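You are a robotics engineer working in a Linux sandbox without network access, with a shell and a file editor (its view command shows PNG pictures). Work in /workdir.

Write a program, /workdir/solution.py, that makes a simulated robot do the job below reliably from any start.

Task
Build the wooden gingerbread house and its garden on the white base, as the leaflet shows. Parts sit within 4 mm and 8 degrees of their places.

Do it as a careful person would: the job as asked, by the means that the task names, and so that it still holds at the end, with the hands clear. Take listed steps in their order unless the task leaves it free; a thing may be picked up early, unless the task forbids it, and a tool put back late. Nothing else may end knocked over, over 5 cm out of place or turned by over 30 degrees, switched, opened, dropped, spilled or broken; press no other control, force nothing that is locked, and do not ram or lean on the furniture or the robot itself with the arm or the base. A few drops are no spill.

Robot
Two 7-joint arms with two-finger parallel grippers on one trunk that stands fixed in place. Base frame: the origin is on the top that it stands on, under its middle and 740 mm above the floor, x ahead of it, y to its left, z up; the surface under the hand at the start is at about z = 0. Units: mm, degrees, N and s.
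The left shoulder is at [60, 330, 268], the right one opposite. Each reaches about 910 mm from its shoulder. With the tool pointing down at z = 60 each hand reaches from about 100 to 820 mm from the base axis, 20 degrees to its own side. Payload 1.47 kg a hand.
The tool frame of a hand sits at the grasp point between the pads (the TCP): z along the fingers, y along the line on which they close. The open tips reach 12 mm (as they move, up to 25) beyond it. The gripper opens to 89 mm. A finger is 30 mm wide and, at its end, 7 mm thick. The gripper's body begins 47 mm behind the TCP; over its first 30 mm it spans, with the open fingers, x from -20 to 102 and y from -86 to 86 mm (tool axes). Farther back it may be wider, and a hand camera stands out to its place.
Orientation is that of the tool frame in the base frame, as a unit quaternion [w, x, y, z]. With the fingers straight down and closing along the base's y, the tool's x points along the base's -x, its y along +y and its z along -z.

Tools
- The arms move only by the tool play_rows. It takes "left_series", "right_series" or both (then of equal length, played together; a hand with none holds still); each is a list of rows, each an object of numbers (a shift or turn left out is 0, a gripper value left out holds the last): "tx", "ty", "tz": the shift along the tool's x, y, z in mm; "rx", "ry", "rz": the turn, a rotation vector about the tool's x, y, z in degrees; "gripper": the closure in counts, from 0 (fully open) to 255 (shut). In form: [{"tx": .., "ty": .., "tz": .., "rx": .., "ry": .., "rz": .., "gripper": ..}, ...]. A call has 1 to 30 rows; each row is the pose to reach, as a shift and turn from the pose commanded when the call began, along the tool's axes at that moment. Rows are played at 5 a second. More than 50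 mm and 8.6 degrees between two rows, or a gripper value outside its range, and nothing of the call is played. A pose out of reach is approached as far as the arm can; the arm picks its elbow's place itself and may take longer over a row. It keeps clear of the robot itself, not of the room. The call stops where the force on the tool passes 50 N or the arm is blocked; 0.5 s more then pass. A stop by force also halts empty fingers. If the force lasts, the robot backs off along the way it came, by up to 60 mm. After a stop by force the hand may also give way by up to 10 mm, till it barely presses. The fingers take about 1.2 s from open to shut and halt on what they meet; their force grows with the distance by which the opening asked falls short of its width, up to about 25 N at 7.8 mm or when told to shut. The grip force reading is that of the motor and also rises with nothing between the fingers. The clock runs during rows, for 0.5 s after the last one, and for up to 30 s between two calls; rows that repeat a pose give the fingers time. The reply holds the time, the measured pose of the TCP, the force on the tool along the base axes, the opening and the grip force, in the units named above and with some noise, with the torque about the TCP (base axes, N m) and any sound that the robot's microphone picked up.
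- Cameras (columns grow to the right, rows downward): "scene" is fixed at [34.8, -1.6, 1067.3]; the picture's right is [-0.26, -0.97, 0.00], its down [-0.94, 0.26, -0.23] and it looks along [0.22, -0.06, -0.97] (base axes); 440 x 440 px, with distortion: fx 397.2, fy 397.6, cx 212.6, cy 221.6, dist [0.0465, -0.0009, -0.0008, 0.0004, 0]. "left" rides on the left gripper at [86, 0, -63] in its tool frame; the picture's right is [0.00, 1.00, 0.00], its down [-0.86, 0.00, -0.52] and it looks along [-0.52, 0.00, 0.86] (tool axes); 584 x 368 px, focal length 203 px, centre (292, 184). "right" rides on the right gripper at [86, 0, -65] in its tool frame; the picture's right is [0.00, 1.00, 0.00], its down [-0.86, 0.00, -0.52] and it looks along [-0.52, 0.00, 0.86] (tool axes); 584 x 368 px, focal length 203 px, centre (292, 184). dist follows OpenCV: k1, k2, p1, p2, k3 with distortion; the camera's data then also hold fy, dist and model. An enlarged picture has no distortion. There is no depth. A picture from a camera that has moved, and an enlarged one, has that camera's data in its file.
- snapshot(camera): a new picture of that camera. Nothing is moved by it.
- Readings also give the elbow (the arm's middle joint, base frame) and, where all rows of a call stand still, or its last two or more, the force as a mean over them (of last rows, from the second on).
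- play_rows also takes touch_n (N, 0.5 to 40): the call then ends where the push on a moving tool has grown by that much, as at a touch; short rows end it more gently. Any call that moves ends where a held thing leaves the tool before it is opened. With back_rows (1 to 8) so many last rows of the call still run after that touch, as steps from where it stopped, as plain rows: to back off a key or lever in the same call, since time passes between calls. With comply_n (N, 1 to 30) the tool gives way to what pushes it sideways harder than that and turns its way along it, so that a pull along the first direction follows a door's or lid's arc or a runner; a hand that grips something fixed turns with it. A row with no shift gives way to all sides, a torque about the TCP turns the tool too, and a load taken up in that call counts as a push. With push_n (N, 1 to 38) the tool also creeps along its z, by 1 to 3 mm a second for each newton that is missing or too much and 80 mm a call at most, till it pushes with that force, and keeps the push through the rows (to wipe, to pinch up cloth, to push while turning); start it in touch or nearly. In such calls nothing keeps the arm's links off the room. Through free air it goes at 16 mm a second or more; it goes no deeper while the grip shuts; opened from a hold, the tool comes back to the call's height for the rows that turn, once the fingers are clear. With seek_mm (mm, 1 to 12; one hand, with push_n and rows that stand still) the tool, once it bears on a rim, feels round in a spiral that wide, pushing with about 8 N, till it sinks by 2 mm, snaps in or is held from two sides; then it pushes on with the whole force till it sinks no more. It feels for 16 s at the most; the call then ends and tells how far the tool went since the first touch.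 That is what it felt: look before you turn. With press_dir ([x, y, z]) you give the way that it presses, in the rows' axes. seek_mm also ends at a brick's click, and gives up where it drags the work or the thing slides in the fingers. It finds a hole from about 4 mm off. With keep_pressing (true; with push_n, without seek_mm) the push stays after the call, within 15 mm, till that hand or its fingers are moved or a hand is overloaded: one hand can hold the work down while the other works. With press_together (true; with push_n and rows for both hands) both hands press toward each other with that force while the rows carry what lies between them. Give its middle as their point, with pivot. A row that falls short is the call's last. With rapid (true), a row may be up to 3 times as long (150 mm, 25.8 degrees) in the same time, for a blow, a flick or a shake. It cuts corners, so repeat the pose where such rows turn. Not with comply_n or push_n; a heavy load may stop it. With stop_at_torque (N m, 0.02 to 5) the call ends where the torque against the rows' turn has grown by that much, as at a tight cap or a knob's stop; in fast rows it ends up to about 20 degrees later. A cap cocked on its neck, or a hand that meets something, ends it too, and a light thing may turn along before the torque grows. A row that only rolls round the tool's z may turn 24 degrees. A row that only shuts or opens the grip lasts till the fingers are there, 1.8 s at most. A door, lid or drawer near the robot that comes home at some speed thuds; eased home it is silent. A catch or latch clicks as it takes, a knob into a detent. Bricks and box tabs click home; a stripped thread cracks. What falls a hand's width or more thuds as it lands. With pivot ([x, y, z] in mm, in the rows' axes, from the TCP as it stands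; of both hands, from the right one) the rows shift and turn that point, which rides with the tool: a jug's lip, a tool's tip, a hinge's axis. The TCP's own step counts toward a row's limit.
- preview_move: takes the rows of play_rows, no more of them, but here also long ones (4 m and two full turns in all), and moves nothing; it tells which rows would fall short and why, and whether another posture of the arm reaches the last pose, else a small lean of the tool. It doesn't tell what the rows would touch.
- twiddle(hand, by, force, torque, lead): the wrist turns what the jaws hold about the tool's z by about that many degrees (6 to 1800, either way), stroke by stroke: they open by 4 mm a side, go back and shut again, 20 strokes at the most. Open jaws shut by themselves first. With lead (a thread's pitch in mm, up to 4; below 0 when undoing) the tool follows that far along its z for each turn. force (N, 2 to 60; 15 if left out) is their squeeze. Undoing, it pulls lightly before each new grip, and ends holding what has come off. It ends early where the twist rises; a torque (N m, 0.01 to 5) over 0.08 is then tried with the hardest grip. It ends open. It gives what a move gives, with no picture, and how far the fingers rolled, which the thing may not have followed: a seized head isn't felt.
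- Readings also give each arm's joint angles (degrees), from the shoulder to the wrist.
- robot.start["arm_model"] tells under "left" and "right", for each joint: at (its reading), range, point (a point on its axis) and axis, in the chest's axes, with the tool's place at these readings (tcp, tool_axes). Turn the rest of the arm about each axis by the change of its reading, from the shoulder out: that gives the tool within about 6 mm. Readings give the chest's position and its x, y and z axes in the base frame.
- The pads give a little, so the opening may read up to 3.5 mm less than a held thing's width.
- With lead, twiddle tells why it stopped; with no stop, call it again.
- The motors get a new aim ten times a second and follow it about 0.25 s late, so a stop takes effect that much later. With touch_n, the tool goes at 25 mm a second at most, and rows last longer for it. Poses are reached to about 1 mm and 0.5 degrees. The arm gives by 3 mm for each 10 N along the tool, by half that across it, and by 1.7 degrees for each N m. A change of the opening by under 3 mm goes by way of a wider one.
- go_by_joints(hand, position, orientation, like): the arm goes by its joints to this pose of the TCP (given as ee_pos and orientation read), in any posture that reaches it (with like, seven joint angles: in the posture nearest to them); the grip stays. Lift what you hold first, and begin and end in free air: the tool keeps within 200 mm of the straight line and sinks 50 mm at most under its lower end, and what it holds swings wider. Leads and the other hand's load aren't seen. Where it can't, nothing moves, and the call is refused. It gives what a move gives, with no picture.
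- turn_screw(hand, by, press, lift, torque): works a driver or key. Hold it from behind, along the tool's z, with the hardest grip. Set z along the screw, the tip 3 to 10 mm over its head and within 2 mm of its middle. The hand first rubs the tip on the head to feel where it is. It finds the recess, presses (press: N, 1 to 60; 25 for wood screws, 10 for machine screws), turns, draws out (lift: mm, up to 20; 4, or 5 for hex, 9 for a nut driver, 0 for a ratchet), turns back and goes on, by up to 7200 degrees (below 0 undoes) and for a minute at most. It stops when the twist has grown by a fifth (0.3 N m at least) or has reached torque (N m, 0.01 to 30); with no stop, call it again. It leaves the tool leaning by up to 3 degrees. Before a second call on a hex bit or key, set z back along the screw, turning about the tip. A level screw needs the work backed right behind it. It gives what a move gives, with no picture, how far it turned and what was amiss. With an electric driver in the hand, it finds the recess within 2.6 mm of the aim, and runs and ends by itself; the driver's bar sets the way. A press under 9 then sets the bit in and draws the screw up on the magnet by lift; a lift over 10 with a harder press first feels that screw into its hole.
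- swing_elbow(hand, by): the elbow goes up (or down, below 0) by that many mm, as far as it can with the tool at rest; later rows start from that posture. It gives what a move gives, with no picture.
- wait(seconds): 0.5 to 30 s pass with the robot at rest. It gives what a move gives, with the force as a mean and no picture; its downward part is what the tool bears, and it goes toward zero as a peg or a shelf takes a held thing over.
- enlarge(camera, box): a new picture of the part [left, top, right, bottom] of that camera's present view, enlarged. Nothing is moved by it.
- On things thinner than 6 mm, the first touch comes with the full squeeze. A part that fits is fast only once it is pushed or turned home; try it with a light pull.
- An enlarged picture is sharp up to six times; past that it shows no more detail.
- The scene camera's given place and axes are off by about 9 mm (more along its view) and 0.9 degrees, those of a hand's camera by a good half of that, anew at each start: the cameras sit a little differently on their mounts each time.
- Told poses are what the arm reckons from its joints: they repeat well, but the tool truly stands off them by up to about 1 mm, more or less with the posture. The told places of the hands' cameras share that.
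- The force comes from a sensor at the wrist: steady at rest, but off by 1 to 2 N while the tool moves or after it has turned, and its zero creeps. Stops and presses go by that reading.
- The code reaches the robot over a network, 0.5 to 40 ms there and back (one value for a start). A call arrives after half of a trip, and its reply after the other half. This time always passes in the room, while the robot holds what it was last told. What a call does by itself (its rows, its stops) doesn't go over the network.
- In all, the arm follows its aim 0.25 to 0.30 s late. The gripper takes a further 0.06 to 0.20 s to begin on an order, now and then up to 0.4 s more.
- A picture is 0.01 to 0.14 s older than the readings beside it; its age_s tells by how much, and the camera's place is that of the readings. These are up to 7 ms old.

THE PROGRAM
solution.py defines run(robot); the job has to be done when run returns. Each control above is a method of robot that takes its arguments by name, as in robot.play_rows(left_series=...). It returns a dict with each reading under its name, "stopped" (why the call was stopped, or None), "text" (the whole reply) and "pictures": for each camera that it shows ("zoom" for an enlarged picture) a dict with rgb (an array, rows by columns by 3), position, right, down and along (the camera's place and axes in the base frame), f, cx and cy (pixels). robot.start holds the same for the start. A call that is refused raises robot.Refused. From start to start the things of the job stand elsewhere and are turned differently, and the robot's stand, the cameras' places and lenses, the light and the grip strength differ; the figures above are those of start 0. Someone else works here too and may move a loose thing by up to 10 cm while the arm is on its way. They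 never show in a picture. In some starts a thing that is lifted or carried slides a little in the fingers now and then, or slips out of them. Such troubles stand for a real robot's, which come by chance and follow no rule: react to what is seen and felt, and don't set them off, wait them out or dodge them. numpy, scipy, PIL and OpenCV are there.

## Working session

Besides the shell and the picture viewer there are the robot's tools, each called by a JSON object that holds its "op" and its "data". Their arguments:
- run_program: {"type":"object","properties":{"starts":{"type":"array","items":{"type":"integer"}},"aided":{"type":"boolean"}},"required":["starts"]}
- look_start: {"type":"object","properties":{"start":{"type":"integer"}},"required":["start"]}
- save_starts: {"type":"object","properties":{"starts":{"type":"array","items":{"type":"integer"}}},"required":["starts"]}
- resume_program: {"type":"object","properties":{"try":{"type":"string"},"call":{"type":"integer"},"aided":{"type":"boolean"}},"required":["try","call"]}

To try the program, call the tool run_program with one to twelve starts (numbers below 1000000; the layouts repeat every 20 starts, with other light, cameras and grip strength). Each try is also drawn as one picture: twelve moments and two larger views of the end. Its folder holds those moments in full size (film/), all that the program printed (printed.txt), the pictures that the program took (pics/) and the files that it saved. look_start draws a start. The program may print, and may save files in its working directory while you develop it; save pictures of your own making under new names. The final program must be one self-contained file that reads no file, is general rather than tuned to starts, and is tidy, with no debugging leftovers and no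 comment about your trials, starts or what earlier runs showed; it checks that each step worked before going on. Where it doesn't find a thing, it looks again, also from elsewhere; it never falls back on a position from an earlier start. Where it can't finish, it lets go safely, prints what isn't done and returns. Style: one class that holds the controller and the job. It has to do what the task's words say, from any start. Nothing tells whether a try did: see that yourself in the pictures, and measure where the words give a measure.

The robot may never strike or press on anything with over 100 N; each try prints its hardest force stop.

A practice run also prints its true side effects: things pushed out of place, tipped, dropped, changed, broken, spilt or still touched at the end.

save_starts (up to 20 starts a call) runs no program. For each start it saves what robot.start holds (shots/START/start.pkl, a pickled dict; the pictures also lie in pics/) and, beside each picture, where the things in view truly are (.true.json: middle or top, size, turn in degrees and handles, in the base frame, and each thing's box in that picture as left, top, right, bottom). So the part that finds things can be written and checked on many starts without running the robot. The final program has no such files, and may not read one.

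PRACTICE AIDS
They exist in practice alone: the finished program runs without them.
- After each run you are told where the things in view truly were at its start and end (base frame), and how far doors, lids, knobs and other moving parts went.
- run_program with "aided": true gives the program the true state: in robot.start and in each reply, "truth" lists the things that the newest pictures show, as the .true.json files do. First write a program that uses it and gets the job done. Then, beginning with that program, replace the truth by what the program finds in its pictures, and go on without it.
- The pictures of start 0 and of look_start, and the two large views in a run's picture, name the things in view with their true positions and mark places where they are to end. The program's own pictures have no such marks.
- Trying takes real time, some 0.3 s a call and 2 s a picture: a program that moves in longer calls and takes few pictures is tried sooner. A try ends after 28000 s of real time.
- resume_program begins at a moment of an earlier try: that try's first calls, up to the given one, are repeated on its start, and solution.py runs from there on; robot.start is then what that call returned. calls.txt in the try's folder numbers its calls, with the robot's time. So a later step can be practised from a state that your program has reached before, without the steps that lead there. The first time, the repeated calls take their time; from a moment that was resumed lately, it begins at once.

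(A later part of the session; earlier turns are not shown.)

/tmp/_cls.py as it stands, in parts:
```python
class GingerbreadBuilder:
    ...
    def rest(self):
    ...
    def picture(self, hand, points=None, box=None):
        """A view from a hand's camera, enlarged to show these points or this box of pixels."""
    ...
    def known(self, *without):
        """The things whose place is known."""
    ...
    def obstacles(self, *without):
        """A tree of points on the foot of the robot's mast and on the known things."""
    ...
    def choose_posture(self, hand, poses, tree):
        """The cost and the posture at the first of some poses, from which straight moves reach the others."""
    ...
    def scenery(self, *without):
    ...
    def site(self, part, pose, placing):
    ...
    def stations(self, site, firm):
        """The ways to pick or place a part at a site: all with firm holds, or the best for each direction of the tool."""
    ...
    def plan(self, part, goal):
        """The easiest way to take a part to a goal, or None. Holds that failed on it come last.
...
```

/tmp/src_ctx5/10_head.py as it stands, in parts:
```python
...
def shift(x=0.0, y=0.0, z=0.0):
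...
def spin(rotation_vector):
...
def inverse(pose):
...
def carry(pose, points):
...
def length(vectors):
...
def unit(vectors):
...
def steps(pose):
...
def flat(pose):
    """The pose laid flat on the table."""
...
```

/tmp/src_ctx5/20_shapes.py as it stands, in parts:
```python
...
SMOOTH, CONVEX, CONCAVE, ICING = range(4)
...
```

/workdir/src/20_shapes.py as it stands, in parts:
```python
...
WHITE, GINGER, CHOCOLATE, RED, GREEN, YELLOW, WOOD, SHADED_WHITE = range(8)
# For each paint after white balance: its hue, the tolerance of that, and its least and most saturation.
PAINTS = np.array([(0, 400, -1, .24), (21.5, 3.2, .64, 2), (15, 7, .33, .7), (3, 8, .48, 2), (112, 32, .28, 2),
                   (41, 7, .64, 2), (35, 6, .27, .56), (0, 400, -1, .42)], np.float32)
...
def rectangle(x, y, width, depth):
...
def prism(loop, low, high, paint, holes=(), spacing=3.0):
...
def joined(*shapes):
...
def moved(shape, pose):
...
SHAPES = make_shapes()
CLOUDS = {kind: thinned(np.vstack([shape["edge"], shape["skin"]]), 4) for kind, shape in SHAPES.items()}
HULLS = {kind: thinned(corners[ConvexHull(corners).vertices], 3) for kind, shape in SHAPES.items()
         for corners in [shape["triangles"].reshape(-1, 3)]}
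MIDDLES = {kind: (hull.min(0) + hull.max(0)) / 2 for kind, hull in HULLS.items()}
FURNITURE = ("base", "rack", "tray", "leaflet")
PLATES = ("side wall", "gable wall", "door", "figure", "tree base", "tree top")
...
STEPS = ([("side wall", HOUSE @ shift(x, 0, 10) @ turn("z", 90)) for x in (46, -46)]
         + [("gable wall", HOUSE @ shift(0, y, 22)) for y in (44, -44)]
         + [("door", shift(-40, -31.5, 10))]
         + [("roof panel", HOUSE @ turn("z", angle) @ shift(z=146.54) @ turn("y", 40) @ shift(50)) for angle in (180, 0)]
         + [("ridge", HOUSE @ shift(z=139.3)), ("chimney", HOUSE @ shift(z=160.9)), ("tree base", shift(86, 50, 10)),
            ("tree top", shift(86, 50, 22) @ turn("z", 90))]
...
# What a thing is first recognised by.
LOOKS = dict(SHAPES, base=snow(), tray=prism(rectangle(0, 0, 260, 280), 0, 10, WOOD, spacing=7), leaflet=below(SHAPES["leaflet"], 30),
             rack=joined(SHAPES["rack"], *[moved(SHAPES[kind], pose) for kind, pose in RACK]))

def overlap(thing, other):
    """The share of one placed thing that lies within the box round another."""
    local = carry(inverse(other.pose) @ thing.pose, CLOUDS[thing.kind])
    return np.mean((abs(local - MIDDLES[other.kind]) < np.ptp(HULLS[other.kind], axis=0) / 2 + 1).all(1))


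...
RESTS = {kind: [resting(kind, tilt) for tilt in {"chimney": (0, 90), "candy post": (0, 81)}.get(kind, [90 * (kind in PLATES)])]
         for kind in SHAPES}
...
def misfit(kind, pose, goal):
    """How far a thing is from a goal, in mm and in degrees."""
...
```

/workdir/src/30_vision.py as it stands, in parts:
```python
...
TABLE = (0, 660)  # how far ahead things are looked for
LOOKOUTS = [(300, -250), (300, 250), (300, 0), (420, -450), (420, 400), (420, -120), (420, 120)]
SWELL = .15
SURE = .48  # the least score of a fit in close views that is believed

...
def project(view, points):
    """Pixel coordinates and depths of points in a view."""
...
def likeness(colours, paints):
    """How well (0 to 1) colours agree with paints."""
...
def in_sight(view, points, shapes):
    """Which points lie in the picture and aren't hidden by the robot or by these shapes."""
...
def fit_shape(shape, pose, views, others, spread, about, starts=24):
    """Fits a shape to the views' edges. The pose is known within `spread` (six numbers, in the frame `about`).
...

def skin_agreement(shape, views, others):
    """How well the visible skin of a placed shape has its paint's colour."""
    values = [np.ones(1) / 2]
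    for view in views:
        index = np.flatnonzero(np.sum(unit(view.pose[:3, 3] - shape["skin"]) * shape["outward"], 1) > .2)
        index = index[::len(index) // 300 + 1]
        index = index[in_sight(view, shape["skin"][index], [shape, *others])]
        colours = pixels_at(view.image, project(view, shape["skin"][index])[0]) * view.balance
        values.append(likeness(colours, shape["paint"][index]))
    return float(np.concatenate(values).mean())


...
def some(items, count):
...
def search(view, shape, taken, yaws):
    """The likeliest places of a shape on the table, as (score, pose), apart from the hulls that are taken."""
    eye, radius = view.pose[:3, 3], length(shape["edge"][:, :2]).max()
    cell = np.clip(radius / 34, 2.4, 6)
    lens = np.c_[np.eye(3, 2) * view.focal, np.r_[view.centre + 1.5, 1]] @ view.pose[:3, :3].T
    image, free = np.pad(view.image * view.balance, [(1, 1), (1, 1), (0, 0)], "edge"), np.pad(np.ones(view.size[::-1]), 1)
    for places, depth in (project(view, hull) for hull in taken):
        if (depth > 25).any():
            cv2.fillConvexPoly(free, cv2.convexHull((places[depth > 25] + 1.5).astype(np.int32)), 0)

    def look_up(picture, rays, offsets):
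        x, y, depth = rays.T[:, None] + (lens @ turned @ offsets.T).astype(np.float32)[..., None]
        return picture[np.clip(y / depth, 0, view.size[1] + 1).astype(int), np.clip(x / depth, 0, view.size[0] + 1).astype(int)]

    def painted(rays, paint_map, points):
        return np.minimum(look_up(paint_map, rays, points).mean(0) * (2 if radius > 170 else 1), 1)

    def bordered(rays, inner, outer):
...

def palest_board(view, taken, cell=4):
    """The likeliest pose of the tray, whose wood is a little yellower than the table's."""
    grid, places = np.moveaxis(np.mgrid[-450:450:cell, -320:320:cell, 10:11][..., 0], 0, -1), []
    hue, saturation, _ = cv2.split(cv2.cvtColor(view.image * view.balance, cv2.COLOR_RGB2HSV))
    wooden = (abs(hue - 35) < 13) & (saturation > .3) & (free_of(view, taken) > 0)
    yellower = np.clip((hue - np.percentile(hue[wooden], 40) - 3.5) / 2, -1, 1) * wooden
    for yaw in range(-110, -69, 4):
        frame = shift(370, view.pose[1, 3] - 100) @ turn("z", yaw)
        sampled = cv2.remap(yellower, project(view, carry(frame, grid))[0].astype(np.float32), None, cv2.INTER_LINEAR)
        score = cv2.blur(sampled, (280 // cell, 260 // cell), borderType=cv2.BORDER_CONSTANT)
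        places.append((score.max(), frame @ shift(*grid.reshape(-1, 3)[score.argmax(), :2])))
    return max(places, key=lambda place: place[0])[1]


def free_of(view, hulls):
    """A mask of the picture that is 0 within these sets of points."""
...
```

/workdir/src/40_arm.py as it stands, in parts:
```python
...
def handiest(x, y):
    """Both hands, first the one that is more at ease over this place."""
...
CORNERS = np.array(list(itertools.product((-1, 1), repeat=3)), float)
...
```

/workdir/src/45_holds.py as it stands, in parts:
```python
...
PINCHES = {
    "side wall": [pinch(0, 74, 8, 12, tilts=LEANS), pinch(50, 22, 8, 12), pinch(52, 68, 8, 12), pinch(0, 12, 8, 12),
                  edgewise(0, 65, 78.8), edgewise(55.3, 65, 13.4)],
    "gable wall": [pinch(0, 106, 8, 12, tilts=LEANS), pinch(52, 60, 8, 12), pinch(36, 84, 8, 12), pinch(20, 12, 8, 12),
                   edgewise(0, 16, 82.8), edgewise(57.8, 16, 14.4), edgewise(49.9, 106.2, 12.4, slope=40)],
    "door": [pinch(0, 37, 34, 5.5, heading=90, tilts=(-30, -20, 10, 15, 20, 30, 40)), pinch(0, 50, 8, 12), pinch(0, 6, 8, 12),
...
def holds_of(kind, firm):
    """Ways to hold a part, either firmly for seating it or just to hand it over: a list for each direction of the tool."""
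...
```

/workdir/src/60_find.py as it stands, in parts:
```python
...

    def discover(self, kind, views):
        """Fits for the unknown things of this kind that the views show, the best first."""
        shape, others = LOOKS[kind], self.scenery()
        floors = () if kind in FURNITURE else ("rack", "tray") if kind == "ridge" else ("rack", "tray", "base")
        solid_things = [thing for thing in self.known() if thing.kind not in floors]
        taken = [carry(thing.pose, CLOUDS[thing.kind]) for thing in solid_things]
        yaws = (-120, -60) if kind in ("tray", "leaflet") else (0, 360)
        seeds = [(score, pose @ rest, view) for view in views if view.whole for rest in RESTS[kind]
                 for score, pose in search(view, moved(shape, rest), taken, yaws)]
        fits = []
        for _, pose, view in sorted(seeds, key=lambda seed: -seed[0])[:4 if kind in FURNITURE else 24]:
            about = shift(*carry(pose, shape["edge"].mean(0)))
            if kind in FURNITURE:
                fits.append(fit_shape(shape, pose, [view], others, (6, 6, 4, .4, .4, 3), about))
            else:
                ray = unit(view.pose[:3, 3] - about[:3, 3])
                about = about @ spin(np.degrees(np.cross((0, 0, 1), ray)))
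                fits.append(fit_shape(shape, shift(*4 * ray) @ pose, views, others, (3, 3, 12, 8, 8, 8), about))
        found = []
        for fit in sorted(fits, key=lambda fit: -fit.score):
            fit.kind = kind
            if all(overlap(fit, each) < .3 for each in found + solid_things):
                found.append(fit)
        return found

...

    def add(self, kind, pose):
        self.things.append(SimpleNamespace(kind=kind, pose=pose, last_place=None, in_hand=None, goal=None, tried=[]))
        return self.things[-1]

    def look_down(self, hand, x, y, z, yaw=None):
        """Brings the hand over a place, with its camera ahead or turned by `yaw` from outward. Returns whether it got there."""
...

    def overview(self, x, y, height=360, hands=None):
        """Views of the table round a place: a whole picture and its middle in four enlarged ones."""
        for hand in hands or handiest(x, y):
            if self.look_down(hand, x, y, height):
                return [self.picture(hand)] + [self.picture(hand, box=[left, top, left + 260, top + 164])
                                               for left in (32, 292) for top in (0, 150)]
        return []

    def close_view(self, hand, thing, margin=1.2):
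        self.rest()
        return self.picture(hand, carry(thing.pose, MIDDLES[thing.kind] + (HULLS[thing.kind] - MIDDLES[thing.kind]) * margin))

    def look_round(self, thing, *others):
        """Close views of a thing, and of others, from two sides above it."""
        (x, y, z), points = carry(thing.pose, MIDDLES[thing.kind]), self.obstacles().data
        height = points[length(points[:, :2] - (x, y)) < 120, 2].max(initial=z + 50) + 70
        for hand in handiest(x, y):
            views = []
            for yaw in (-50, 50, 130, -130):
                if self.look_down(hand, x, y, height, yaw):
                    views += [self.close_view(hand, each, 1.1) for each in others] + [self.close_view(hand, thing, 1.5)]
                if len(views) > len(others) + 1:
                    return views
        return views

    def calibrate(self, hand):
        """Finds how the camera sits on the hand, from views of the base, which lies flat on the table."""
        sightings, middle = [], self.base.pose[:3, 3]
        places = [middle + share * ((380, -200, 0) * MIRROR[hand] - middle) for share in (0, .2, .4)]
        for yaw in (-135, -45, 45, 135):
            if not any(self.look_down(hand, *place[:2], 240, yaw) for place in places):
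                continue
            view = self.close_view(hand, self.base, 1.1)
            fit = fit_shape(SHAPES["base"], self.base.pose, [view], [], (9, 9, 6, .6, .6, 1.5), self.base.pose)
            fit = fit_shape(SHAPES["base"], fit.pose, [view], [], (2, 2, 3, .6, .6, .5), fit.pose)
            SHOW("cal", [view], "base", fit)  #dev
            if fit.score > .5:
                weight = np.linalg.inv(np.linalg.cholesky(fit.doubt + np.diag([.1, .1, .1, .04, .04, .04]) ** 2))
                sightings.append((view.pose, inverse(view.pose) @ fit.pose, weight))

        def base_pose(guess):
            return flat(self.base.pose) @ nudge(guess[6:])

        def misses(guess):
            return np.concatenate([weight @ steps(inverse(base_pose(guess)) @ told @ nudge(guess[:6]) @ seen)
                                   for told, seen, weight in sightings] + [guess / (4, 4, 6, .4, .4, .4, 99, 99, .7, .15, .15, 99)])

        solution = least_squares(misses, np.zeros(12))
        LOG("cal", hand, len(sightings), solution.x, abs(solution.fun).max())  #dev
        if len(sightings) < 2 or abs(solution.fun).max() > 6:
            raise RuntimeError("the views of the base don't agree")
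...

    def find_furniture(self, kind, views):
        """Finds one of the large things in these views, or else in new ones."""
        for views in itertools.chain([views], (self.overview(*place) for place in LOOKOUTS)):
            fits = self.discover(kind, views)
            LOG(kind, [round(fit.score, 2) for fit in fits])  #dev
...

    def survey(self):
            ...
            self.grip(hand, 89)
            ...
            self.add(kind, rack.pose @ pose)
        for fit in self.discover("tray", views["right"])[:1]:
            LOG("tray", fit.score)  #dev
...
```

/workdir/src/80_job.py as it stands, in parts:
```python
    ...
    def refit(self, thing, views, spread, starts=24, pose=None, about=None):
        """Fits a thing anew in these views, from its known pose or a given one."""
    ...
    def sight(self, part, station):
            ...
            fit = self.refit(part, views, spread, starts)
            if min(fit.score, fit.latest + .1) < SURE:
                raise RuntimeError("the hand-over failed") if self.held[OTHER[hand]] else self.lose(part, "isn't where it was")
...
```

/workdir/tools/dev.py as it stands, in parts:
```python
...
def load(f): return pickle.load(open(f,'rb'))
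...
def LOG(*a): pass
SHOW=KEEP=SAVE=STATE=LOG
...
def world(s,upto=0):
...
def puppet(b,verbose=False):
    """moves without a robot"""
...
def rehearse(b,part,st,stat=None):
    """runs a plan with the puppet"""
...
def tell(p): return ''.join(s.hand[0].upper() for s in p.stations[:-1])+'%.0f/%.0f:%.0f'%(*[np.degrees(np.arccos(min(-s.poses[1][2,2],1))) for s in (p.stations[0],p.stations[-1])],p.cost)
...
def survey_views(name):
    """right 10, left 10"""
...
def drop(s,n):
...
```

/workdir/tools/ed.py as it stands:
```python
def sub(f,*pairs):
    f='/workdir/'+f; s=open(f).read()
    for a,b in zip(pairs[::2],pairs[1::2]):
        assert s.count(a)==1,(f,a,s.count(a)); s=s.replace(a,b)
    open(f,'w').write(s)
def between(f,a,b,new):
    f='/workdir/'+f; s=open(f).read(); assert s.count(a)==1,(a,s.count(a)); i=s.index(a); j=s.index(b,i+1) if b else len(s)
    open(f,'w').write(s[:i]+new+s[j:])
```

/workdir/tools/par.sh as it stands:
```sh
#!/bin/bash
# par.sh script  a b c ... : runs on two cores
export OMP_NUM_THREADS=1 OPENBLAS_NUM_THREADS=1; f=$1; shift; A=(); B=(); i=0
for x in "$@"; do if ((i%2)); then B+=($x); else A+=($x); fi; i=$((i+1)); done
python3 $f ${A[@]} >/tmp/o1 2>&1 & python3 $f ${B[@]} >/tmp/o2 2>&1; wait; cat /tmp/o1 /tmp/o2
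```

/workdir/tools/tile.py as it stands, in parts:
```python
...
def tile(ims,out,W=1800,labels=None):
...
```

```bash
cd /workdir && sed -i 's/(21.5, 3.2, .64, 2)/(21.5, 3.2, .6, 2)/' src/20_shapes.py && cat >> src/30_vision.py <<'E'

def tumble(kind, views, taken, middle, reach, count=12):
    """The likeliest poses of a part that may lie anyhow within reach of a point, apart from the hulls that are taken.

    Random poses are bred to cover as much as they can of the part's paint in the views, and as little else.
    """
    shape, random, maps = SHAPES[kind], np.random.default_rng(0), []
    skin, outward, paints = (some(shape[key], 140) for key in ("skin", "outward", "paint"))
    skin, radius = skin - MIDDLES[kind], length(HULLS[kind] - MIDDLES[kind]).max()
    corners, planes = np.float32(np.c_[skin, np.ones(len(skin))].T), np.float32(np.c_[outward, -np.sum(skin * outward, 1)].T)
    paints, layers = np.unique(paints, return_inverse=True)
    for view in views:
        scale = view.focal / project(view, middle)[1]
        alike = np.dstack([likeness(view.image * view.balance, paint) for paint in paints])
        common = cv2.blur(alike, (int(4 * radius * scale) + 1,) * 2).reshape(alike.shape)
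        gain = np.pad((alike - .3 - .6 * common) * free_of(view, taken)[..., None], [(1, 1), (1, 1), (0, 0)], constant_values=-.1)
        maps.append((np.c_[np.eye(3, 2) * view.focal, np.r_[view.centre + 1.5, 1]] @ inverse(view.pose)[:3], gain))

    def rate(poses):
        total = -np.maximum(-4 - (poses[:, 2] @ corners).min(1), 0)
        for view, (lens, gain) in zip(views, maps):
            x, y, depth = np.float32(lens @ poses).transpose(1, 0, 2) @ corners
            eyes = np.einsum("nij,ni->nj", poses[:, :3, :3], view.pose[:3, 3] - poses[:, :3, 3])
            facing = np.maximum(np.float32(np.c_[eyes, np.ones(len(eyes))] / length(eyes)[:, None]) @ planes, 0)
            met = gain[np.clip(y / depth, 0, view.size[1] + 1).astype(int), np.clip(x / depth, 0, view.size[0] + 1).astype(int), layers]
            total += np.sum(met * facing, 1) * (length(view.pose[:3, 3] - middle) / length(eyes)) ** 2
        return np.where((abs(poses[:, :3, 3] - middle) < 1.2 * np.array(reach)).all(1), total, -np.inf)

    poses = np.tile(np.eye(4), (12000, 1, 1))
    poses[:, :3, :3] = Rotation.from_quat(random.normal(size=(len(poses), 4))).as_matrix()
    poses[:, :3, 3] = middle + random.uniform(-1, 1, (len(poses), 3)) * reach
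    scores = rate(poses)
    for kept, rounds, stride in ((2000, 12, .2), (600, 30, .12), (200, 60, .06), (100, 60, .03)):
        best = np.argsort(-scores)[:kept]
        poses, scores = poses[best], scores[best]
        for _ in range(rounds):
            change, trial = random.normal(size=(kept, 6)) * stride * random.random((kept, 6)), poses.copy()
            trial[:, :3, :3] = poses[:, :3, :3] @ Rotation.from_rotvec(2 * change[:, 3:]).as_matrix()
            trial[:, :3, 3] += radius * change[:, :3]
            rating = rate(trial)
            poses[rating > scores], scores = trial[rating > scores], np.maximum(rating, scores)
    found = []
    for pose in poses[np.argsort(-scores)] @ shift(*-MIDDLES[kind]):
        if len(found) < count and all((misfit(kind, pose, each) > (radius / 6, 12)).any() for each in found):
            found.append(pose)
    return found

E
cat > tools/t_drop.py <<'E'
exec(open('/workdir/tools/dev.py').read())
for a in sys.argv[1:]:
    s,n=map(int,a.split('.')); k=drop(s,n); b=k.b; V=k.views[5:]; t0=time.time()
    for m in range(n):
        f=f'/workdir/data/drop{s}.{m}.pkl'
        if glob.glob(f): b.things.append(load(f))
    taken=[carry(t.pose,HULLS[t.kind]) for t in b.known() if t.kind not in FURNITURE]
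    c=k.centre+np.random.default_rng(n).uniform(-12,12,3)
    P=tumble(k.kind,V,taken,c,(25,25,30)); t1=time.time(); O=b.scenery()
    F=[fit_shape(SHAPES[k.kind],p,V,O,(4,4,4,6,6,6),p@shift(*MIDDLES[k.kind]),60) for p in P]
    F=[fit_shape(SHAPES[k.kind],f.pose,V,O,(2,2,2,3,3,3),f.pose@shift(*MIDDLES[k.kind])) for f in F]
    i=int(np.argmax([f.score for f in F])); f=F[i]; e=length(carry(f.pose,MIDDLES[k.kind])-k.centre)
    if f.score>.55 and e<6: pickle.dump(SimpleNamespace(kind=k.kind,pose=f.pose),open(f'/workdir/data/drop{a}.pkl','wb'))
    print(a,k.kind,'%.2f e%.0f'%(f.score,e),'hits',[j for j,g in enumerate(F) if (misfit(k.kind,g.pose,f.pose)<(2,5)).all()],'other %.2f'%max([g.score for g in F if (misfit(k.kind,g.pose,f.pose)>(4,10)).any()],default=0),'up',f.pose[2,:3].round(1),'%.0f+%.0fs'%(t1-t0,time.time()-t1),flush=True)
E
A="3.0 4.0 3.1 4.1 3.2 4.2 3.3 4.3 3.4 4.4 3.5 4.5 3.6 4.6 3.7 4.7 3.8 4.8 3.9 4.9 11.0 6.1 11.1 6.2 11.2 6.3 11.3 6.4 11.4 6.5 11.5 6.6 11.6 6.7 11.7 6.8 11.8 6.9 11.9"; echo $A > data/drops.txt; tools/par.sh tools/t_drop.py $A
```

```text
3.0 chimney 0.28 e10 hits [3] other 0.23 up [-0.9 -0.1  0.4] 0+1s
3.1 side wall 0.93 e1 hits [0, 5] other 0.37 up [0.1 0.  1. ] 0+2s
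3.2 tree top 0.86 e1 hits [1, 2, 9] other 0.71 up [ 0. -1.  0.] 0+1s
3.3 door 0.83 e0 hits [2, 4] other 0.53 up [-1.  0.  0.] 0+1s
3.4 candy post 0.91 e0 hits [0, 2, 3] other 0.54 up [ 0.8 -0.6 -0.1] 1+1s
3.5 gable wall 0.28 e20 hits [2] other 0.24 up [ 0.  -0.8  0.6] 0+2s
3.6 tree base 0.94 e1 hits [10] other 0.58 up [-0.9 -0.  -0.3] 0+1s
3.7 roof panel 0.96 e1 hits [0, 1, 2, 3, 4, 5, 6, 7, 8, 9, 10, 11] other 0.00 up [-0.  0.  1.] 1+2s
3.8 figure 0.90 e0 hits [0, 2, 3, 4, 8, 9, 11] other 0.54 up [-0.1 -1.  -0.3] 0+1s
3.9 ridge 0.57 e15 hits [0, 3] other 0.49 up [-1.  -0.1 -0.1] 1+1s
11.0 roof panel 0.92 e1 hits [0, 1, 2, 3, 4, 5, 7, 8, 9, 10, 11] other 0.52 up [-0.2  0.1  1. ] 1+3s
11.1 door 0.79 e1 hits [10] other 0.53 up [ 1.  0. -0.] 0+1s
11.2 gable wall 0.24 e17 hits [4] other 0.20 up [-0.  -0.4  0.9] 0+2s
11.3 tree top 0.78 e1 hits [2, 5, 8] other 0.63 up [ 0. -1. -0.] 1+1s
11.4 candy post 0.38 e31 hits [3] other 0.38 up [ 0.  -0.9 -0.5] 1+1s
11.5 chimney 0.35 e7 hits [6] other 0.28 up [-0.9 -0.3  0.3] 0+1s
11.6 figure 0.81 e1 hits [7, 8, 9] other 0.37 up [ 0.2  0.2 -1. ] 0+1s
11.7 tree base 0.96 e1 hits [0, 1, 2, 3, 4, 8, 9, 11] other 0.39 up [0. 1. 0.] 1+1s
11.8 side wall 0.85 e1 hits [3, 9] other 0.72 up [ 0.1 -0.2  1. ] 0+1s
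11.9 ridge 0.17 e45 hits [2] other 0.15 up [ 1.   0.1 -0.1] 0+1s
4.0 door 0.96 e2 hits [0, 1, 2, 3, 5, 9, 10] other 0.59 up [ 0. -1. -0.] 1+1s
4.1 gable wall 0.89 e2 hits [6] other 0.17 up [-0.1 -0.7  0.7] 1+3s
4.2 candy post 0.90 e1 hits [0, 1, 2, 3] other 0.00 up [ 0.5 -0.9 -0.1] 1+1s
4.3 figure 0.93 e2 hits [0, 1, 2, 3, 5, 6, 7, 9, 11] other 0.64 up [-0. -1. -0.] 1+1s
4.4 roof panel 0.94 e2 hits [0, 1, 2, 3, 4, 5, 6, 7, 8, 9, 10, 11] other 0.00 up [ 0. -0.  1.] 0+2s
4.5 ridge 0.50 e16 hits [5] other 0.41 up [ 0.9  0.1 -0.4] 0+1s
4.6 side wall 0.82 e1 hits [0, 3, 7, 11] other 0.43 up [ 0.1 -0.   1. ] 0+1s
4.7 tree top 0.91 e2 hits [0, 1, 2, 3, 4, 5] other 0.71 up [-0. -1.  0.] 0+1s
4.8 tree base 0.89 e1 hits [0, 1, 2, 3, 4, 5, 8, 9, 10, 11] other 0.24 up [ 0. -1.  0.] 0+1s
4.9 chimney 0.37 e4 hits [7] other 0.28 up [-1.   0.   0.2] 0+1s
6.1 ridge 0.09 e31 hits [0] other 0.09 up [-0.7  0.1 -0.7] 0+1s
6.2 figure 0.85 e1 hits [1, 2, 10, 11] other 0.47 up [0.8 0.3 0.6] 0+1s
6.3 side wall 0.94 e0 hits [2, 3, 5, 6, 8, 9] other 0.46 up [ 0.1  1.  -0.2] 1+2s
6.4 gable wall 0.20 e42 hits [1] other 0.20 up [ 1.  -0.1 -0. ] 1+3s
6.5 roof panel 0.95 e1 hits [0, 1, 2, 3, 4, 5, 6, 7, 8, 11] other 0.20 up [ 0.5 -0.   0.9] 1+3s
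6.6 chimney 0.38 e2 hits [1] other 0.35 up [-1.  -0.1  0.2] 1+1s
6.7 candy post 0.91 e0 hits [0, 1, 2, 3, 4] other 0.48 up [ 0.9 -0.4  0.2] 1+2s
6.8 tree base 0.78 e1 hits [0, 1, 2, 4, 5, 9, 11] other 0.52 up [-0. -1.  0.] 1+1s
6.9 door 0.84 e1 hits [2, 9] other 0.50 up [ 1. -0.  0.] 1+1s
```

```bash
cd /workdir && cat > /tmp/e.py <<'E'
import sys; sys.path.insert(0,'/workdir/tools')
from ed import *
between('src/30_vision.py','def tumble(',None,'''def clues_in(view, paints, taken, size):
    """For a part of this size in pixels: maps of where each paint stands out, and the edges beside any of them.

    An edge is a complex number with twice the edge's angle, so that its two directions are alike.
    """
    image = view.image * view.balance
    alike = np.dstack([likeness(image, paint) for paint in paints])
    common = cv2.blur(alike, (int(4 * size) + 1,) * 2).reshape(alike.shape)
    slopes = (cv2.Sobel(image, -1, 0, 1) - 1j * cv2.Sobel(image, -1, 1, 0)) / (length(image)[..., None] + 40)
    edges = np.sum(slopes ** 2, 2)
    edges *= cv2.dilate(alike.max(2), None, iterations=2) / (cv2.dilate(abs(edges), None, iterations=2) + .03)
    return (alike - .3 - .6 * common) * free_of(view, taken)[..., None], edges


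def tumble(kind, views, taken, middle, reach, count=12):
    """The likeliest poses of a part that may lie anyhow within reach of a point, apart from the hulls that are taken.

    Random poses are bred to cover much of the part's paint and little else, and to run along the pictures' edges.
    """
    shape, random = moved(SHAPES[kind], shift(*-MIDDLES[kind])), np.random.default_rng(0)
    radius = length(shape["edge"]).max()
    skin, outward, paints, edge, along, sides, sort = (
        some(shape[key], count) for count, keys in ((100, "skin outward paint"), (200, "edge along sides sort")) for key in keys.split())
    paints, layers = np.unique(paints, return_inverse=True)
    clues = [clues_in(view, paints, taken, radius * view.focal / project(view, middle)[1]) for view in views]

    def rate(poses, view, gain, edges):
        lens = np.float32(np.c_[np.eye(3, 2) * view.focal, np.r_[view.centre + 1.5, 1]] @ inverse(view.pose)[:3] @ poses)
        eyes = np.einsum("nij,ni->nj", poses[:, :3, :3], view.pose[:3, 3] - poses[:, :3, 3])

        def pixels(points):
            x, y, depth = lens.transpose(1, 0, 2) @ np.float32(np.c_[points, np.ones(len(points))].T)
            return (x + 1j * y) * (1 / depth)

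        def at(picture, places):
            return picture[np.clip(places.imag, 0, view.size[1] + 1).astype(int), np.clip(places.real, 0, view.size[0] + 1).astype(int)]

        def facing(points, normals):
            return np.float32(eyes) @ np.float32(normals.T) - np.sum(points * normals, 1, np.float32)

        places, front = pixels(edge), facing(edge, sides[:, 0]) > 0
        tangents = pixels(edge + along) - places + 1e-6
        shown = np.where(sort == ICING, front, (front != (facing(edge, sides[:, 1]) > 0)) & (sort != CONCAVE))
        support = (at(edges, places) * tangents.conj() ** 2).real / abs(tangents) - EO * abs(tangents)
        covered = at(gain, pixels(skin))[:, np.arange(len(skin)), layers] * np.maximum(facing(skin, outward), 0)
        return covered.mean(1) / length(eyes) + EW * np.mean(support * shown, 1) * lens[:, 2, 3] / view.focal

    poses = np.tile(np.eye(4), (12000, 1, 1))
    poses[:, :3, :3] = Rotation.from_quat(random.normal(size=(len(poses), 4))).as_matrix()
    poses[:, :3, 3] = middle + random.uniform(-1, 1, (len(poses), 3)) * reach
    for rounds, stride, kept in ((1, .3, 3000), (12, .2, 1000), (30, .12, 400), (60, .06, 150), (60, .03, 150)):
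        maps, scores = [], np.full(len(poses), -np.inf)
        for view, (gain, edges) in zip(views, clues):
            blur = max(.3 * stride * radius * view.focal / project(view, middle)[1], 1)
            edges = (cv2.GaussianBlur(edges.real, (0, 0), blur) + 1j * cv2.GaussianBlur(edges.imag, (0, 0), blur)) * 1.3 * blur
            maps.append((view, np.pad(gain, [(1, 1), (1, 1), (0, 0)]), np.pad(np.complex64(edges / np.maximum(abs(edges), 1)), 1)))
        for _ in range(rounds):
            change, trial = random.normal(size=(len(poses), 6)) * stride * random.random((len(poses), 6)), poses.copy()
            trial[:, :3, :3] = poses[:, :3, :3] @ Rotation.from_rotvec(2 * change[:, 3:]).as_matrix()
            trial[:, :3, 3] = np.clip(poses[:, :3, 3] + radius * change[:, :3], middle - reach, middle + reach)
            trial[:, 2, 3] = np.maximum(trial[:, 2, 3], -4 - (trial[:, 2, :3] @ edge.T).min(1))
            rating = sum(rate(trial, *each) for each in maps)
            poses[rating > scores], scores = trial[rating > scores], np.maximum(rating, scores)
        poses = poses[np.argsort(-scores)[:kept]]
    found = []
    for pose in poses @ shift(*-MIDDLES[kind]):
        if len(found) < count and all((misfit(kind, pose, each) > (radius / 6, 12)).any() for each in found):
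            found.append(pose)
    return found

import os; EO=float(os.environ.get("EO",.25)); EW=float(os.environ.get("EW",1.5))
''')
sub('tools/t_drop.py',"    print(a,k.kind,'%.2f e%.0f'","""    H=[j for j,g in enumerate(F) if (misfit(k.kind,g.pose,f.pose)<(2,5)).all()]
    if f.score>.7 and e<4 and H[0]<2: print('ok',end=' '); continue
    print('\\n'+a,k.kind,'%.2f e%.0f'""")
E
python3 /tmp/e.py;  tools/par.sh tools/t_drop.py $(cat data/drops.txt)
```

```text
ok ok ok ok ok ok ok ok ok ok ok ok ok ok 
11.4 candy post 0.47 e3 hits [4] other 0.44 up [ 0.1 -0.1  1. ] 3+1s
ok ok ok ok ok ok ok ok ok ok ok ok ok ok 
4.9 chimney 0.68 e1 hits [0] other 0.47 up [ 0.  0. -1.] 2+1s
ok ok ok ok ok ok ok ok ok 
```

```bash
cd /workdir; cat > tools/t_drop2.py <<'E'
exec(open('/workdir/tools/dev.py').read())
for a in sys.argv[1:]:
    s,n=map(int,a.split('.')); k=drop(s,n); b=k.b; V=k.views[:1]; t0=time.time()
    for m in range(n):
        f=f'/workdir/data/drop{s}.{m}.pkl'
        if glob.glob(f): b.things.append(load(f))
    taken=[carry(t.pose,HULLS[t.kind]) for t in b.known() if t.kind not in FURNITURE]
    top=max(k.last[2],70); c=np.r_[k.last[:2],top/2]
    P=tumble(k.kind,V,taken,c,(120,120,top/2)); t1=time.time(); O=b.scenery(); V=k.views[:5]
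    F=[fit_shape(SHAPES[k.kind],p,V,O,(4,4,8,6,6,6),shift(*carry(p,MIDDLES[k.kind])),60) for p in P]
    i=int(np.argmax([f.score for f in F])); f=F[i]; e=length(carry(f.pose,MIDDLES[k.kind])-k.centre)
    print(a,k.kind[:7],'d%.0f %.2f e%.0f'%(length((k.centre-k.last)[:2]),f.score,e),'BAD'*int(e>25),end=' | ',flush=True)
E
tools/par.sh tools/t_drop2.py $(cat data/drops.txt)
```

```text
3.0 chimney d17 0.90 e8  | 3.1 side wa d2 0.73 e21  | 3.2 tree to d58 0.77 e3  | 3.3 door d40 0.85 e5  | 3.4 candy p d53 0.76 e12  | 3.5 gable w d40 0.90 e1  | 3.6 tree ba d71 0.90 e3  | 3.7 roof pa d2 0.93 e2  | 3.8 figure d71 0.85 e6  | 3.9 ridge d13 0.74 e23  | 11.0 roof pa d5 0.88 e2  | 11.1 door d40 0.84 e20  | 11.2 gable w d9 0.89 e1  | 11.3 tree to d90 0.67 e3  | 11.4 candy p d2 0.54 e15  | 11.5 chimney d9 0.68 e13  | 11.6 figure d100 0.78 e4  | 11.7 tree ba d82 0.84 e2  | 11.8 side wa d6 0.73 e9  | 11.9 ridge d12 0.71 e27 BAD | 4.0 door d103 0.65 e1  | 4.1 gable w d44 0.84 e3  | 4.2 candy p d98 0.82 e3  | 4.3 figure d37 0.68 e4  | 4.4 roof pa d4 0.87 e3  | 4.5 ridge d15 0.85 e2  | 4.6 side wa d11 0.51 e9  | 4.7 tree to d145 0.78 e1  | 4.8 tree ba d42 0.85 e7  | 4.9 chimney d12 0.81 e14  | 6.1 ridge d6 0.70 e30 BAD | 6.2 figure d47 0.79 e11  | 6.3 side wa d73 0.86 e0  | 6.4 gable w d3 0.87 e1  | 6.5 roof pa d26 0.92 e1  | 6.6 chimney d10 0.92 e23  | 6.7 candy p d33 1.00 e19  | 6.8 tree ba d75 0.86 e19  | 6.9 door d56 0.88 e20  | 
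```

```bash
cd /workdir && cat > /tmp/e.py <<'E'
import sys; sys.path.insert(0,'/workdir/tools')
from ed import *
sub('src/30_vision.py','\nimport os; EO=float(os.environ.get("EO",.25)); EW=float(os.environ.get("EW",1.5))\n','\n\n','- EO *','- .25 *','+ EW *','+ 1.5 *',
'''    image, free = np.pad(view.image * view.balance, [(1, 1), (1, 1), (0, 0)], "edge"), np.pad(np.ones(view.size[::-1]), 1)
    for places, depth in (project(view, hull) for hull in taken):
        if (depth > 25).any():
            cv2.fillConvexPoly(free, cv2.convexHull((places[depth > 25] + 1.5).astype(np.int32)), 0)
''','''    image, free = np.pad(view.image * view.balance, [(1, 1), (1, 1), (0, 0)], "edge"), np.pad(free_of(view, taken), 1)
''',
'''LOOKOUTS = [(300, -250), (300, 250), (300, 0), (420, -450), (420, 400), (420, -120), (420, 120)]''',
'''LOOKOUTS = [(x, y) for y in (-250, 0, 250, -470, 470) for x in (260, 480)]''')
between('src/60_find.py','    def discover(','    def add(','''    def discover(self, kind, views, shape=None):
        """Fits for the unknown things of this kind that rest in a usual way in the views, the best first."""
        shape, others = shape or LOOKS[kind], self.scenery()
        floors = () if kind in FURNITURE else ("rack", "tray") if kind == "ridge" else ("rack", "tray", "base")
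        solid_things = [thing for thing in self.known() if thing.kind not in floors]
        taken = [carry(thing.pose, CLOUDS[thing.kind]) for thing in solid_things]
        seeds = [(score, pose @ rest, view) for view in views if view.whole for rest in RESTS[kind]
                 for score, pose in search(view, moved(shape, rest), taken, (-120, -60) if kind == "leaflet" else (0, 360))]
        fits = []
        for _, pose, view in sorted(seeds, key=lambda seed: -seed[0])[:4 if kind in FURNITURE else 24]:
            about = shift(*carry(pose, shape["edge"].mean(0)))
            if kind in FURNITURE:
                fits.append(fit_shape(shape, pose, [view], others, (6, 6, 4, .4, .4, 3), about))
            else:
                ray = unit(view.pose[:3, 3] - about[:3, 3])
                about = about @ spin(np.degrees(np.cross((0, 0, 1), ray)))
                fits.append(fit_shape(shape, shift(*4 * ray) @ pose, views, others, (3, 3, 12, 8, 8, 8), about))
        found = []
        for fit in sorted(fits, key=score_of, reverse=True):
            fit.kind = kind
            if all(overlap(fit, each) < .3 for each in found + solid_things):
                found.append(fit)
        return found

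    def fit_anyhow(self, kind, views, middle, reach):
        """The best fit for an unknown part that lies in any way within reach of a point."""
        parts, others, fits = [thing for thing in self.known() if thing.kind not in FURNITURE], self.scenery(), []
        showing = [view for view in views if view.whole or in_sight(view, middle + CORNERS * reach, []).mean() > .4]
        for pose in tumble(kind, showing, [carry(part.pose, HULLS[part.kind]) for part in parts], middle, reach):
            for spread, starts in (((4, 4, 6, 6, 6, 6), 60), ((2, 2, 2, 3, 3, 3), 24)):
                fit = fit_shape(SHAPES[kind], pose, views, others, spread, shift(*carry(pose, MIDDLES[kind])), starts)
                fit.kind, pose = kind, fit.pose
            fit.score *= all(overlap(fit, part) < .5 for part in parts if part.kind == kind or part.kind in PLATES)
            fits.append(fit)
        SHOW("anyhow", views, kind, max(fits, key=score_of))  #dev
        return max(fits, key=score_of)

''')
sub('src/30_vision.py','def skin_agreement(','''def score_of(fit):
    return fit.score


def skin_agreement(''')
sub('src/20_shapes.py','def overlap(','''def middle_of(thing):
    return carry(thing.pose, MIDDLES[thing.kind])


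def overlap(''','tray=prism(rectangle(0, 0, 260, 280), 0, 10, WOOD, spacing=7), ','')
between('src/60_find.py','    def overview(','    def calibrate(','''    def overview(self, x, y, height=360, hands=None):
        """Views of the table from as nearly over a place as a hand gets: a whole picture and its middle in four enlarged ones."""
        for share, hand in itertools.product((0, .2, .4, .6), hands or handiest(x, y)):
            if self.look_down(hand, x + share * (360 - x), y * (1 - share / 2), height):
                return [self.picture(hand)] + [self.picture(hand, box=[left, top, left + 260, top + 164])
                                               for left in (32, 292) for top in (0, 150)]
        return []

    def close_view(self, hand, thing, margin=1.2):
        self.rest()
        return self.picture(hand, carry(thing.pose, MIDDLES[thing.kind] + (HULLS[thing.kind] - MIDDLES[thing.kind]) * margin))

    def look_round(self, thing, *others):
        """Close views of a thing with some room round it, and of others, from two sides above it."""
        (x, y, z), points = middle_of(thing), self.obstacles().data
        height = points[length(points[:, :2] - (x, y)) < 120, 2].max(initial=z + 50) + 70
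        room = (carry(thing.pose, HULLS[thing.kind])[:, None] + 18 * CORNERS).reshape(-1, 3)
        for share, hand in itertools.product((0, .3, .6), handiest(x, y)):
            views = []
            for yaw in (-50, 50, 130, -130):
                if self.look_down(hand, x + share * (360 - x), y * (1 - share / 2), height + 100 * share, yaw):
                    views += [self.close_view(hand, each, 1.1) for each in others] + [self.picture(hand, room)]
                if len(views) > len(others) + 1:
                    return views
        raise RuntimeError(f"the {thing.kind} can't be looked at")

''')
between('src/60_find.py','        for fit in self.discover("tray"',None,'''        self.find_tray(views["right"])
        loose = views["right"] + views["left"][:5]
        for kind in ("roof panel", "ridge", "candy post", "chimney"):
            fits = [fit for fit in self.discover(kind, loose) if fit.score > .15]
            LOG(kind, [round(fit.score, 2) for fit in fits[:4]])  #dev
            for fit in (fits + [None] * 2)[:sum(each == kind for each, _ in STEPS)]:
                if fit and len(RESTS[kind]) > 1:  # a small part may lie otherwise than it first seemed
                    fit = max(fit, self.fit_anyhow(kind, loose, middle_of(fit), (20, 20, 25)), key=score_of)
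                self.add(kind, fit and fit.pose)
        self.surveyed = True

    def find_tray(self, views):
        """Finds the board that the roof's parts came on. It only matters as an obstacle."""
        seeds = palest_boards(views[0], [carry(thing.pose, CLOUDS[thing.kind]) for thing in self.known()])
        fit = max((fit_shape(SHAPES["tray"], pose, views, self.scenery(), (8, 8, 1, .2, .2, 2), pose) for pose in seeds), key=score_of)
        LOG("tray", fit.score)  #dev
        if fit.score > .25:
            self.add("tray", flat(fit.pose))

    def find_base(self):
        """Finds the base again, with all that is built on it."""
        built = [(thing, inverse(self.base.pose) @ thing.pose) for thing in self.built()]
        shape, everything = joined(*[moved(LOOKS[thing.kind], pose) for thing, pose in built]), self.things
        for place in [self.base.pose[:2, 3] + (60, 0)] + LOOKOUTS[:6]:
            views = self.overview(*place)
            self.things = self.known(*self.built())
            fits, self.things = self.discover("base", views, shape), everything
            LOG("NOTE base", [fit.score for fit in fits])  #dev
            if fits and fits[0].score > .35:
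                for thing, pose in built:
                    thing.pose = flat(fits[0].pose) @ pose
                return
        raise RuntimeError("the base can't be found")

    def traces_of(self, part):
        """Fits that may be a lost part: first from round the place where it was last seen, then from all over the table."""
        for x, y, z in [part.last_place] * (part.last_place is not None) + [(*place, 0) for place in LOOKOUTS]:
            views, top = self.overview(max(x + 20, 240), y, 310), max(z, 80)
            if views:
                yield self.fit_anyhow(part.kind, views, np.array([x, y, top / 2]), (150, 150, top / 2))
                yield from self.discover(part.kind, views)[:1]

    def find(self, part):
        """Looks for a lost part, and makes sure of it from close by. A doubtful fit is taken only if no better one turns up."""
        fits = []
        for index, trace in enumerate(self.traces_of(part)):
            if trace.score > .3 and all(length(middle_of(trace) - middle_of(fit)) > 15 for fit in fits):
                views = self.look_round(trace)
                fits += [self.fit_anyhow(part.kind, views, middle_of(trace), (25, 25, 40)), self.refit(trace, views, [6] * 6, 100)]
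                LOG("NOTE find", part.kind, trace.score, fits[-2].score, fits[-1].score, middle_of(fits[-2]), fits[-2].pose[2, :3])  #dev
            best = max(fits, key=score_of, default=None)
            if best and best.score > max(.65 - .04 * index, .42):
                part.pose, part.least_score, part.tried = best.pose, min(SURE, .7 * best.score), []
                return
        raise RuntimeError(f"a {part.kind} can't be found")

''')
sub('src/60_find.py','goal=None, tried=[]))','goal=None, tried=[], least_score=SURE))',
'''(self.overview(*place) for place in LOOKOUTS)''','''(self.overview(*place) for place in LOOKOUTS)''')
sub('src/30_vision.py','def palest_board(view','def palest_boards(view','''"""The likeliest pose of the tray, whose wood is a little yellower than the table's."""''','''"""The likeliest pose of the tray for each of some yaws. Its wood is a little yellower than the table's."""''',
'grid, places = np.moveaxis(np.mgrid[-450:450:cell, -320:320:cell, 10:11][..., 0], 0, -1), []','grid = np.moveaxis(np.mgrid[-450:450:cell, -320:320:cell, 10:11][..., 0], 0, -1)',
'''        places.append((score.max(), frame @ shift(*grid.reshape(-1, 3)[score.argmax(), :2])))
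    return max(places, key=lambda place: place[0])[1]''','''        yield frame @ shift(*grid.reshape(-1, 3)[score.argmax(), :2])''','range(-110, -69, 4)','range(-110, -69, 5)','SURE = .48','SURE = .55')
sub('src/80_job.py','fit.latest + .1) < SURE','fit.latest + .1) < part.least_score')
E
python3 /tmp/e.py; cat > tools/t_find.py <<'E'
exec(open('/workdir/tools/dev.py').read())
for name in sys.argv[1:]:
    s,V=survey_views(name); w=world(s%20); b=world(s%20); b.things=[t for t in b.things if t.kind in('base','rack','leaflet')+PLATES]; t0=time.time()
    R=[v for v in V if v.hand=='right']; L=[v for v in V if v.hand=='left']; loose=R+L[:len(L)//2]
    b.find_tray(R); out=['tray(%.0f %.0f %.0f)'%tuple(steps(b.things[-1].pose)[[0,1,5]]) if b.things[-1].kind=='tray' else 'NO TRAY']
    if name.isdigit() and b.things[-1].kind=='tray':
        f=f'/workdir/data/found{s}.pkl'; F=[t for t in load(f) if t.kind!='tray']+[b.things[-1]]; pickle.dump(F,open(f,'wb'))
    for kind in ("roof panel", "ridge", "candy post", "chimney"):
        fits=[f for f in b.discover(kind,loose) if f.score>.15]
        for fit in fits[:1+(kind in('roof panel','candy post'))]:
            old=fit.score
            if len(RESTS[kind])>1: fit=max(fit,b.fit_anyhow(kind,loose,middle_of(fit),(20,20,25)),key=score_of)
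            b.add(kind,fit.pose); e=min([misfit(kind,fit.pose,t.pose) for t in w.things if t.kind==kind],key=lambda m:m[0],default=np.zeros(2))
            if (e>(7,14)).any(): out.append('%s %.2f>%.2f(%.0f,%.0f)'%(kind[:4],old,fit.score,*e))
    print(s%20,name[-3:],*out,'%.0fs'%(time.time()-t0),flush=True)
E
tools/par.sh tools/t_find.py $(seq 0 19) $(cd runs; ls -d 02[79]*/survey.pkl | cut -d/ -f1) | sort -n
```

```text
Still running in the background as job /tmp/bash_jobs.1000/f881dc9ec6c8 (pid 6875).
```

```bash
cd /workdir && cat > tools/t_plan2.py <<'E'
exec(open('/workdir/tools/dev.py').read())
for a in sys.argv[1:]:
    s,n=map(int,a.split('.')); f=f'/workdir/data/drop{a}.pkl'
    if not glob.glob(f): continue
    d=load(f); i=max(j for j,(k,_) in enumerate(STEPS) if k==d.kind); b=puppet(world(s)); t0=time.time()
    old=[t for t in drop(s,n).b.known() if t.kind==d.kind]
    same=sorted([t for t in b.things if t.kind==d.kind],key=lambda t:-min([length(middle_of(t)-middle_of(o)) for o in old],default=0)); part=same[0]; part.pose=d.pose
    for k,G in STEPS[:i]:
        t=([t for t in b.things if t.kind==k and t.goal is None and t is not part] or [b.add(k,None)])[0]; t.pose=b.base.pose@G; t.goal=G
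    clash=cKDTree(np.vstack([carry(t.pose,CLOUDS[t.kind]) for t in b.built()[1:]])).query(carry(d.pose,CLOUDS[d.kind]))[0].min()<2.5
    if clash: print(a,d.kind,'clash',end=' | '); continue
    p=b.plan(part,b.base.pose@STEPS[i][1]); msg=tell(p) if p else 'NONE'
    if p:
        try: rehearse(b,part,p.stations)
        except RuntimeError as e: msg+=' <%s>'%e
    print(a,d.kind,'%.0f'%np.degrees(np.arccos(d.pose[2,2])),msg,'%.0fs'%(time.time()-t0),end=' | ',flush=True)
E
sleep 120; cat /tmp/bash_jobs.1000/f881dc9ec6c8/stdout
```

```text
(no output)
```

```bash
cd /workdir && cat /tmp/bash_jobs.1000/f881dc9ec6c8/stdout; tools/par.sh tools/t_plan2.py $(cat data/drops.txt)
```

```text
0 0 tray(354 -360 -90) 42s
1 1 tray(349 -361 -92) 41s
1 t41 tray(349 -361 -92) 76s
1 t61 tray(349 -361 -93) cand 0.25>0.25(250,5) 65s
2 2 tray(359 -131 -89) 43s
2 t62 tray(360 -131 -89) ridg 0.42>0.42(13,3) 53s
3 3 tray(354 -260 -90) chim 0.30>0.37(276,94) 39s
4 4 tray(356 -261 -90) 47s
5 5 tray(347 -262 -83) 54s
6 6 tray(354 -279 -88) 48s
7 7 tray(304 -310 -90) 45s
7 t67 tray(305 -309 -90) 53s
8 8 tray(355 -361 -90) 45s
8 t68 tray(355 -361 -90) ridg 0.57>0.57(11,1) 43s
9 9 tray(355 -161 -90) chim 0.32>0.39(257,86) 44s
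9 t29 tray(354 -160 -90) 77s
9 t69 tray(354 -160 -90) 45s
10 10 tray(354 -360 -90) 60s
10 t30 tray(356 -360 -90) 71s
11 11 tray(355 -260 -90) cand 0.47>0.47(8,21) 64s
12 12 tray(355 -362 -91) cand 0.41>0.54(14,45) chim 0.49>0.51(5,75) 55s
13 13 tray(304 -360 -90) 57s
14 14 tray(354 -60 -90) 51s
15 15 NO TRAY chim 0.39>0.42(5,47) 47s
16 16 tray(304 -210 -90) chim 0.38>0.38(195,86) 54s
17 17 tray(317 -408 -90) 54s
18 18 tray(359 -261 -89) 48s
18 t78 tray(360 -261 -89) 54s
19 19 tray(372 -252 -91) 48s
3.0 chimney 0 R0/0:31 1s | 3.1 side wall 6 L6/0:85 2s | 3.2 tree top 89 RL1/0:468 6s | 3.3 door clash | 3.4 candy post 94 LR4/0:414 16s | 3.5 gable wall 39 L39/0:55 2s | 3.6 tree base clash | 3.7 roof panel clash | 3.8 figure clash | 3.9 ridge 1 R1/0:51 2s | 11.0 roof panel 16 L16/40:56 3s | 11.1 door 92 RL2/15:427 6s | 11.2 gable wall 9 L9/0:38 2s | 11.3 tree top 91 LR2/0:443 6s | 11.5 chimney 16 L16/0:81 1s | 11.6 figure 165 RL15/0:421 5s | 11.7 tree base clash | 11.8 side wall 11 L11/0:54 1s | 11.9 ridge 8 L8/0:36 2s | 4.0 door 90 RL1/20:449 6s | 4.1 gable wall 43 L49/30:326 3s | 4.2 candy post 98 RL8/15:423 11s | 4.3 figure 90 NONE 1s | 4.4 roof panel clash | 4.5 ridge 148 RL32/0:449 8s | 4.6 side wall 7 L7/0:90 2s | 4.7 tree top clash | 4.8 tree base 90 RL0/0:426 5s | 4.9 chimney 179 L1/0:30 2s | 6.1 ridge clash | 6.2 figure clash | 6.3 side wall 99 LR22/0:630 <there is no free way for the left arm> 3s | 6.4 gable wall 0 L0/0:45 1s | 6.5 roof panel 27 L12/25:79 3s | 6.6 chimney 0 L0/0:38 1s | 6.7 candy post 80 R35/60:285 5s | 6.8 tree base 89 RL1/0:446 4s | 6.9 door 90 RL0/30:437 4s | 
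```

```bash
cd /workdir && cat > /tmp/a.py <<'E'
import sys; sys.argv=['','4.3']
exec(open('/workdir/tools/t_plan2.py').read())
print(middle_of(part), carry(part.pose,HULLS['figure'])[:,2].min())
src=b.site(part,part.pose,False); print([(s.hand,steps(s.hold.pose).round(),round(s.cost)) for s in b.stations(src,False)])
for k in PINCHES:
    print(k,sorted({(round(o[0].width),round(o[0].pose[0,3]),round(o[0].pose[2,3])) for o in holds_of(k,False) if abs(o[0].pose[1,2])>.99}))
sys.argv=['','6.3']
exec(open('/workdir/tools/t_plan2.py').read().replace('puppet(world(s))','puppet(world(s),True)'))
print(middle_of(part),[steps(P) for P in p.stations[0].poses],b.choose_posture('left',p.stations[0].poses,b.obstacles(part)))
E
python3 /tmp/a.py
```

```text
4.3 figure 90 NONE 1s | [339.62 229.7   24.24] 19.71181949474721
[]
side wall [(13, 55, 65), (79, 0, 65)]
gable wall [(12, 50, 106), (14, 58, 16), (83, 0, 16)]
door [(34, 0, 2), (34, 0, 37)]
figure [(24, 0, 76), (40, 0, 7)]
tree base [(64, 0, 8)]
tree top [(64, 0, 4)]
roof panel [(6, 0, 3), (6, 37, 3)]
ridge [(8, 0, 38), (22, 10, 11), (36, 0, 6)]
chimney []
candy post []
   right [  10.  -15.    0.  118.    0.   77. -140.] [ 456. -260.  316.] arm gap 247 room 188 zmin 289 zmax 316
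6.3 side wall 99 LR22/0:630 <there is no free way for the left arm> 4s | [204.88 288.43  17.12] [array([ 202.54,  298.06,  100.45,   50.94, -152.9 ,   17.97]), array([ 185.96,  275.54,   30.86,   50.94, -152.9 ,   17.97]), array([ 185.96,  275.54,   75.86,   50.94, -152.9 ,   17.97])] (np.float64(562.3246264276428), array([  67.63,   63.02, -102.56,  162.77, -124.24,  -85.04,  -54.  ]))
```

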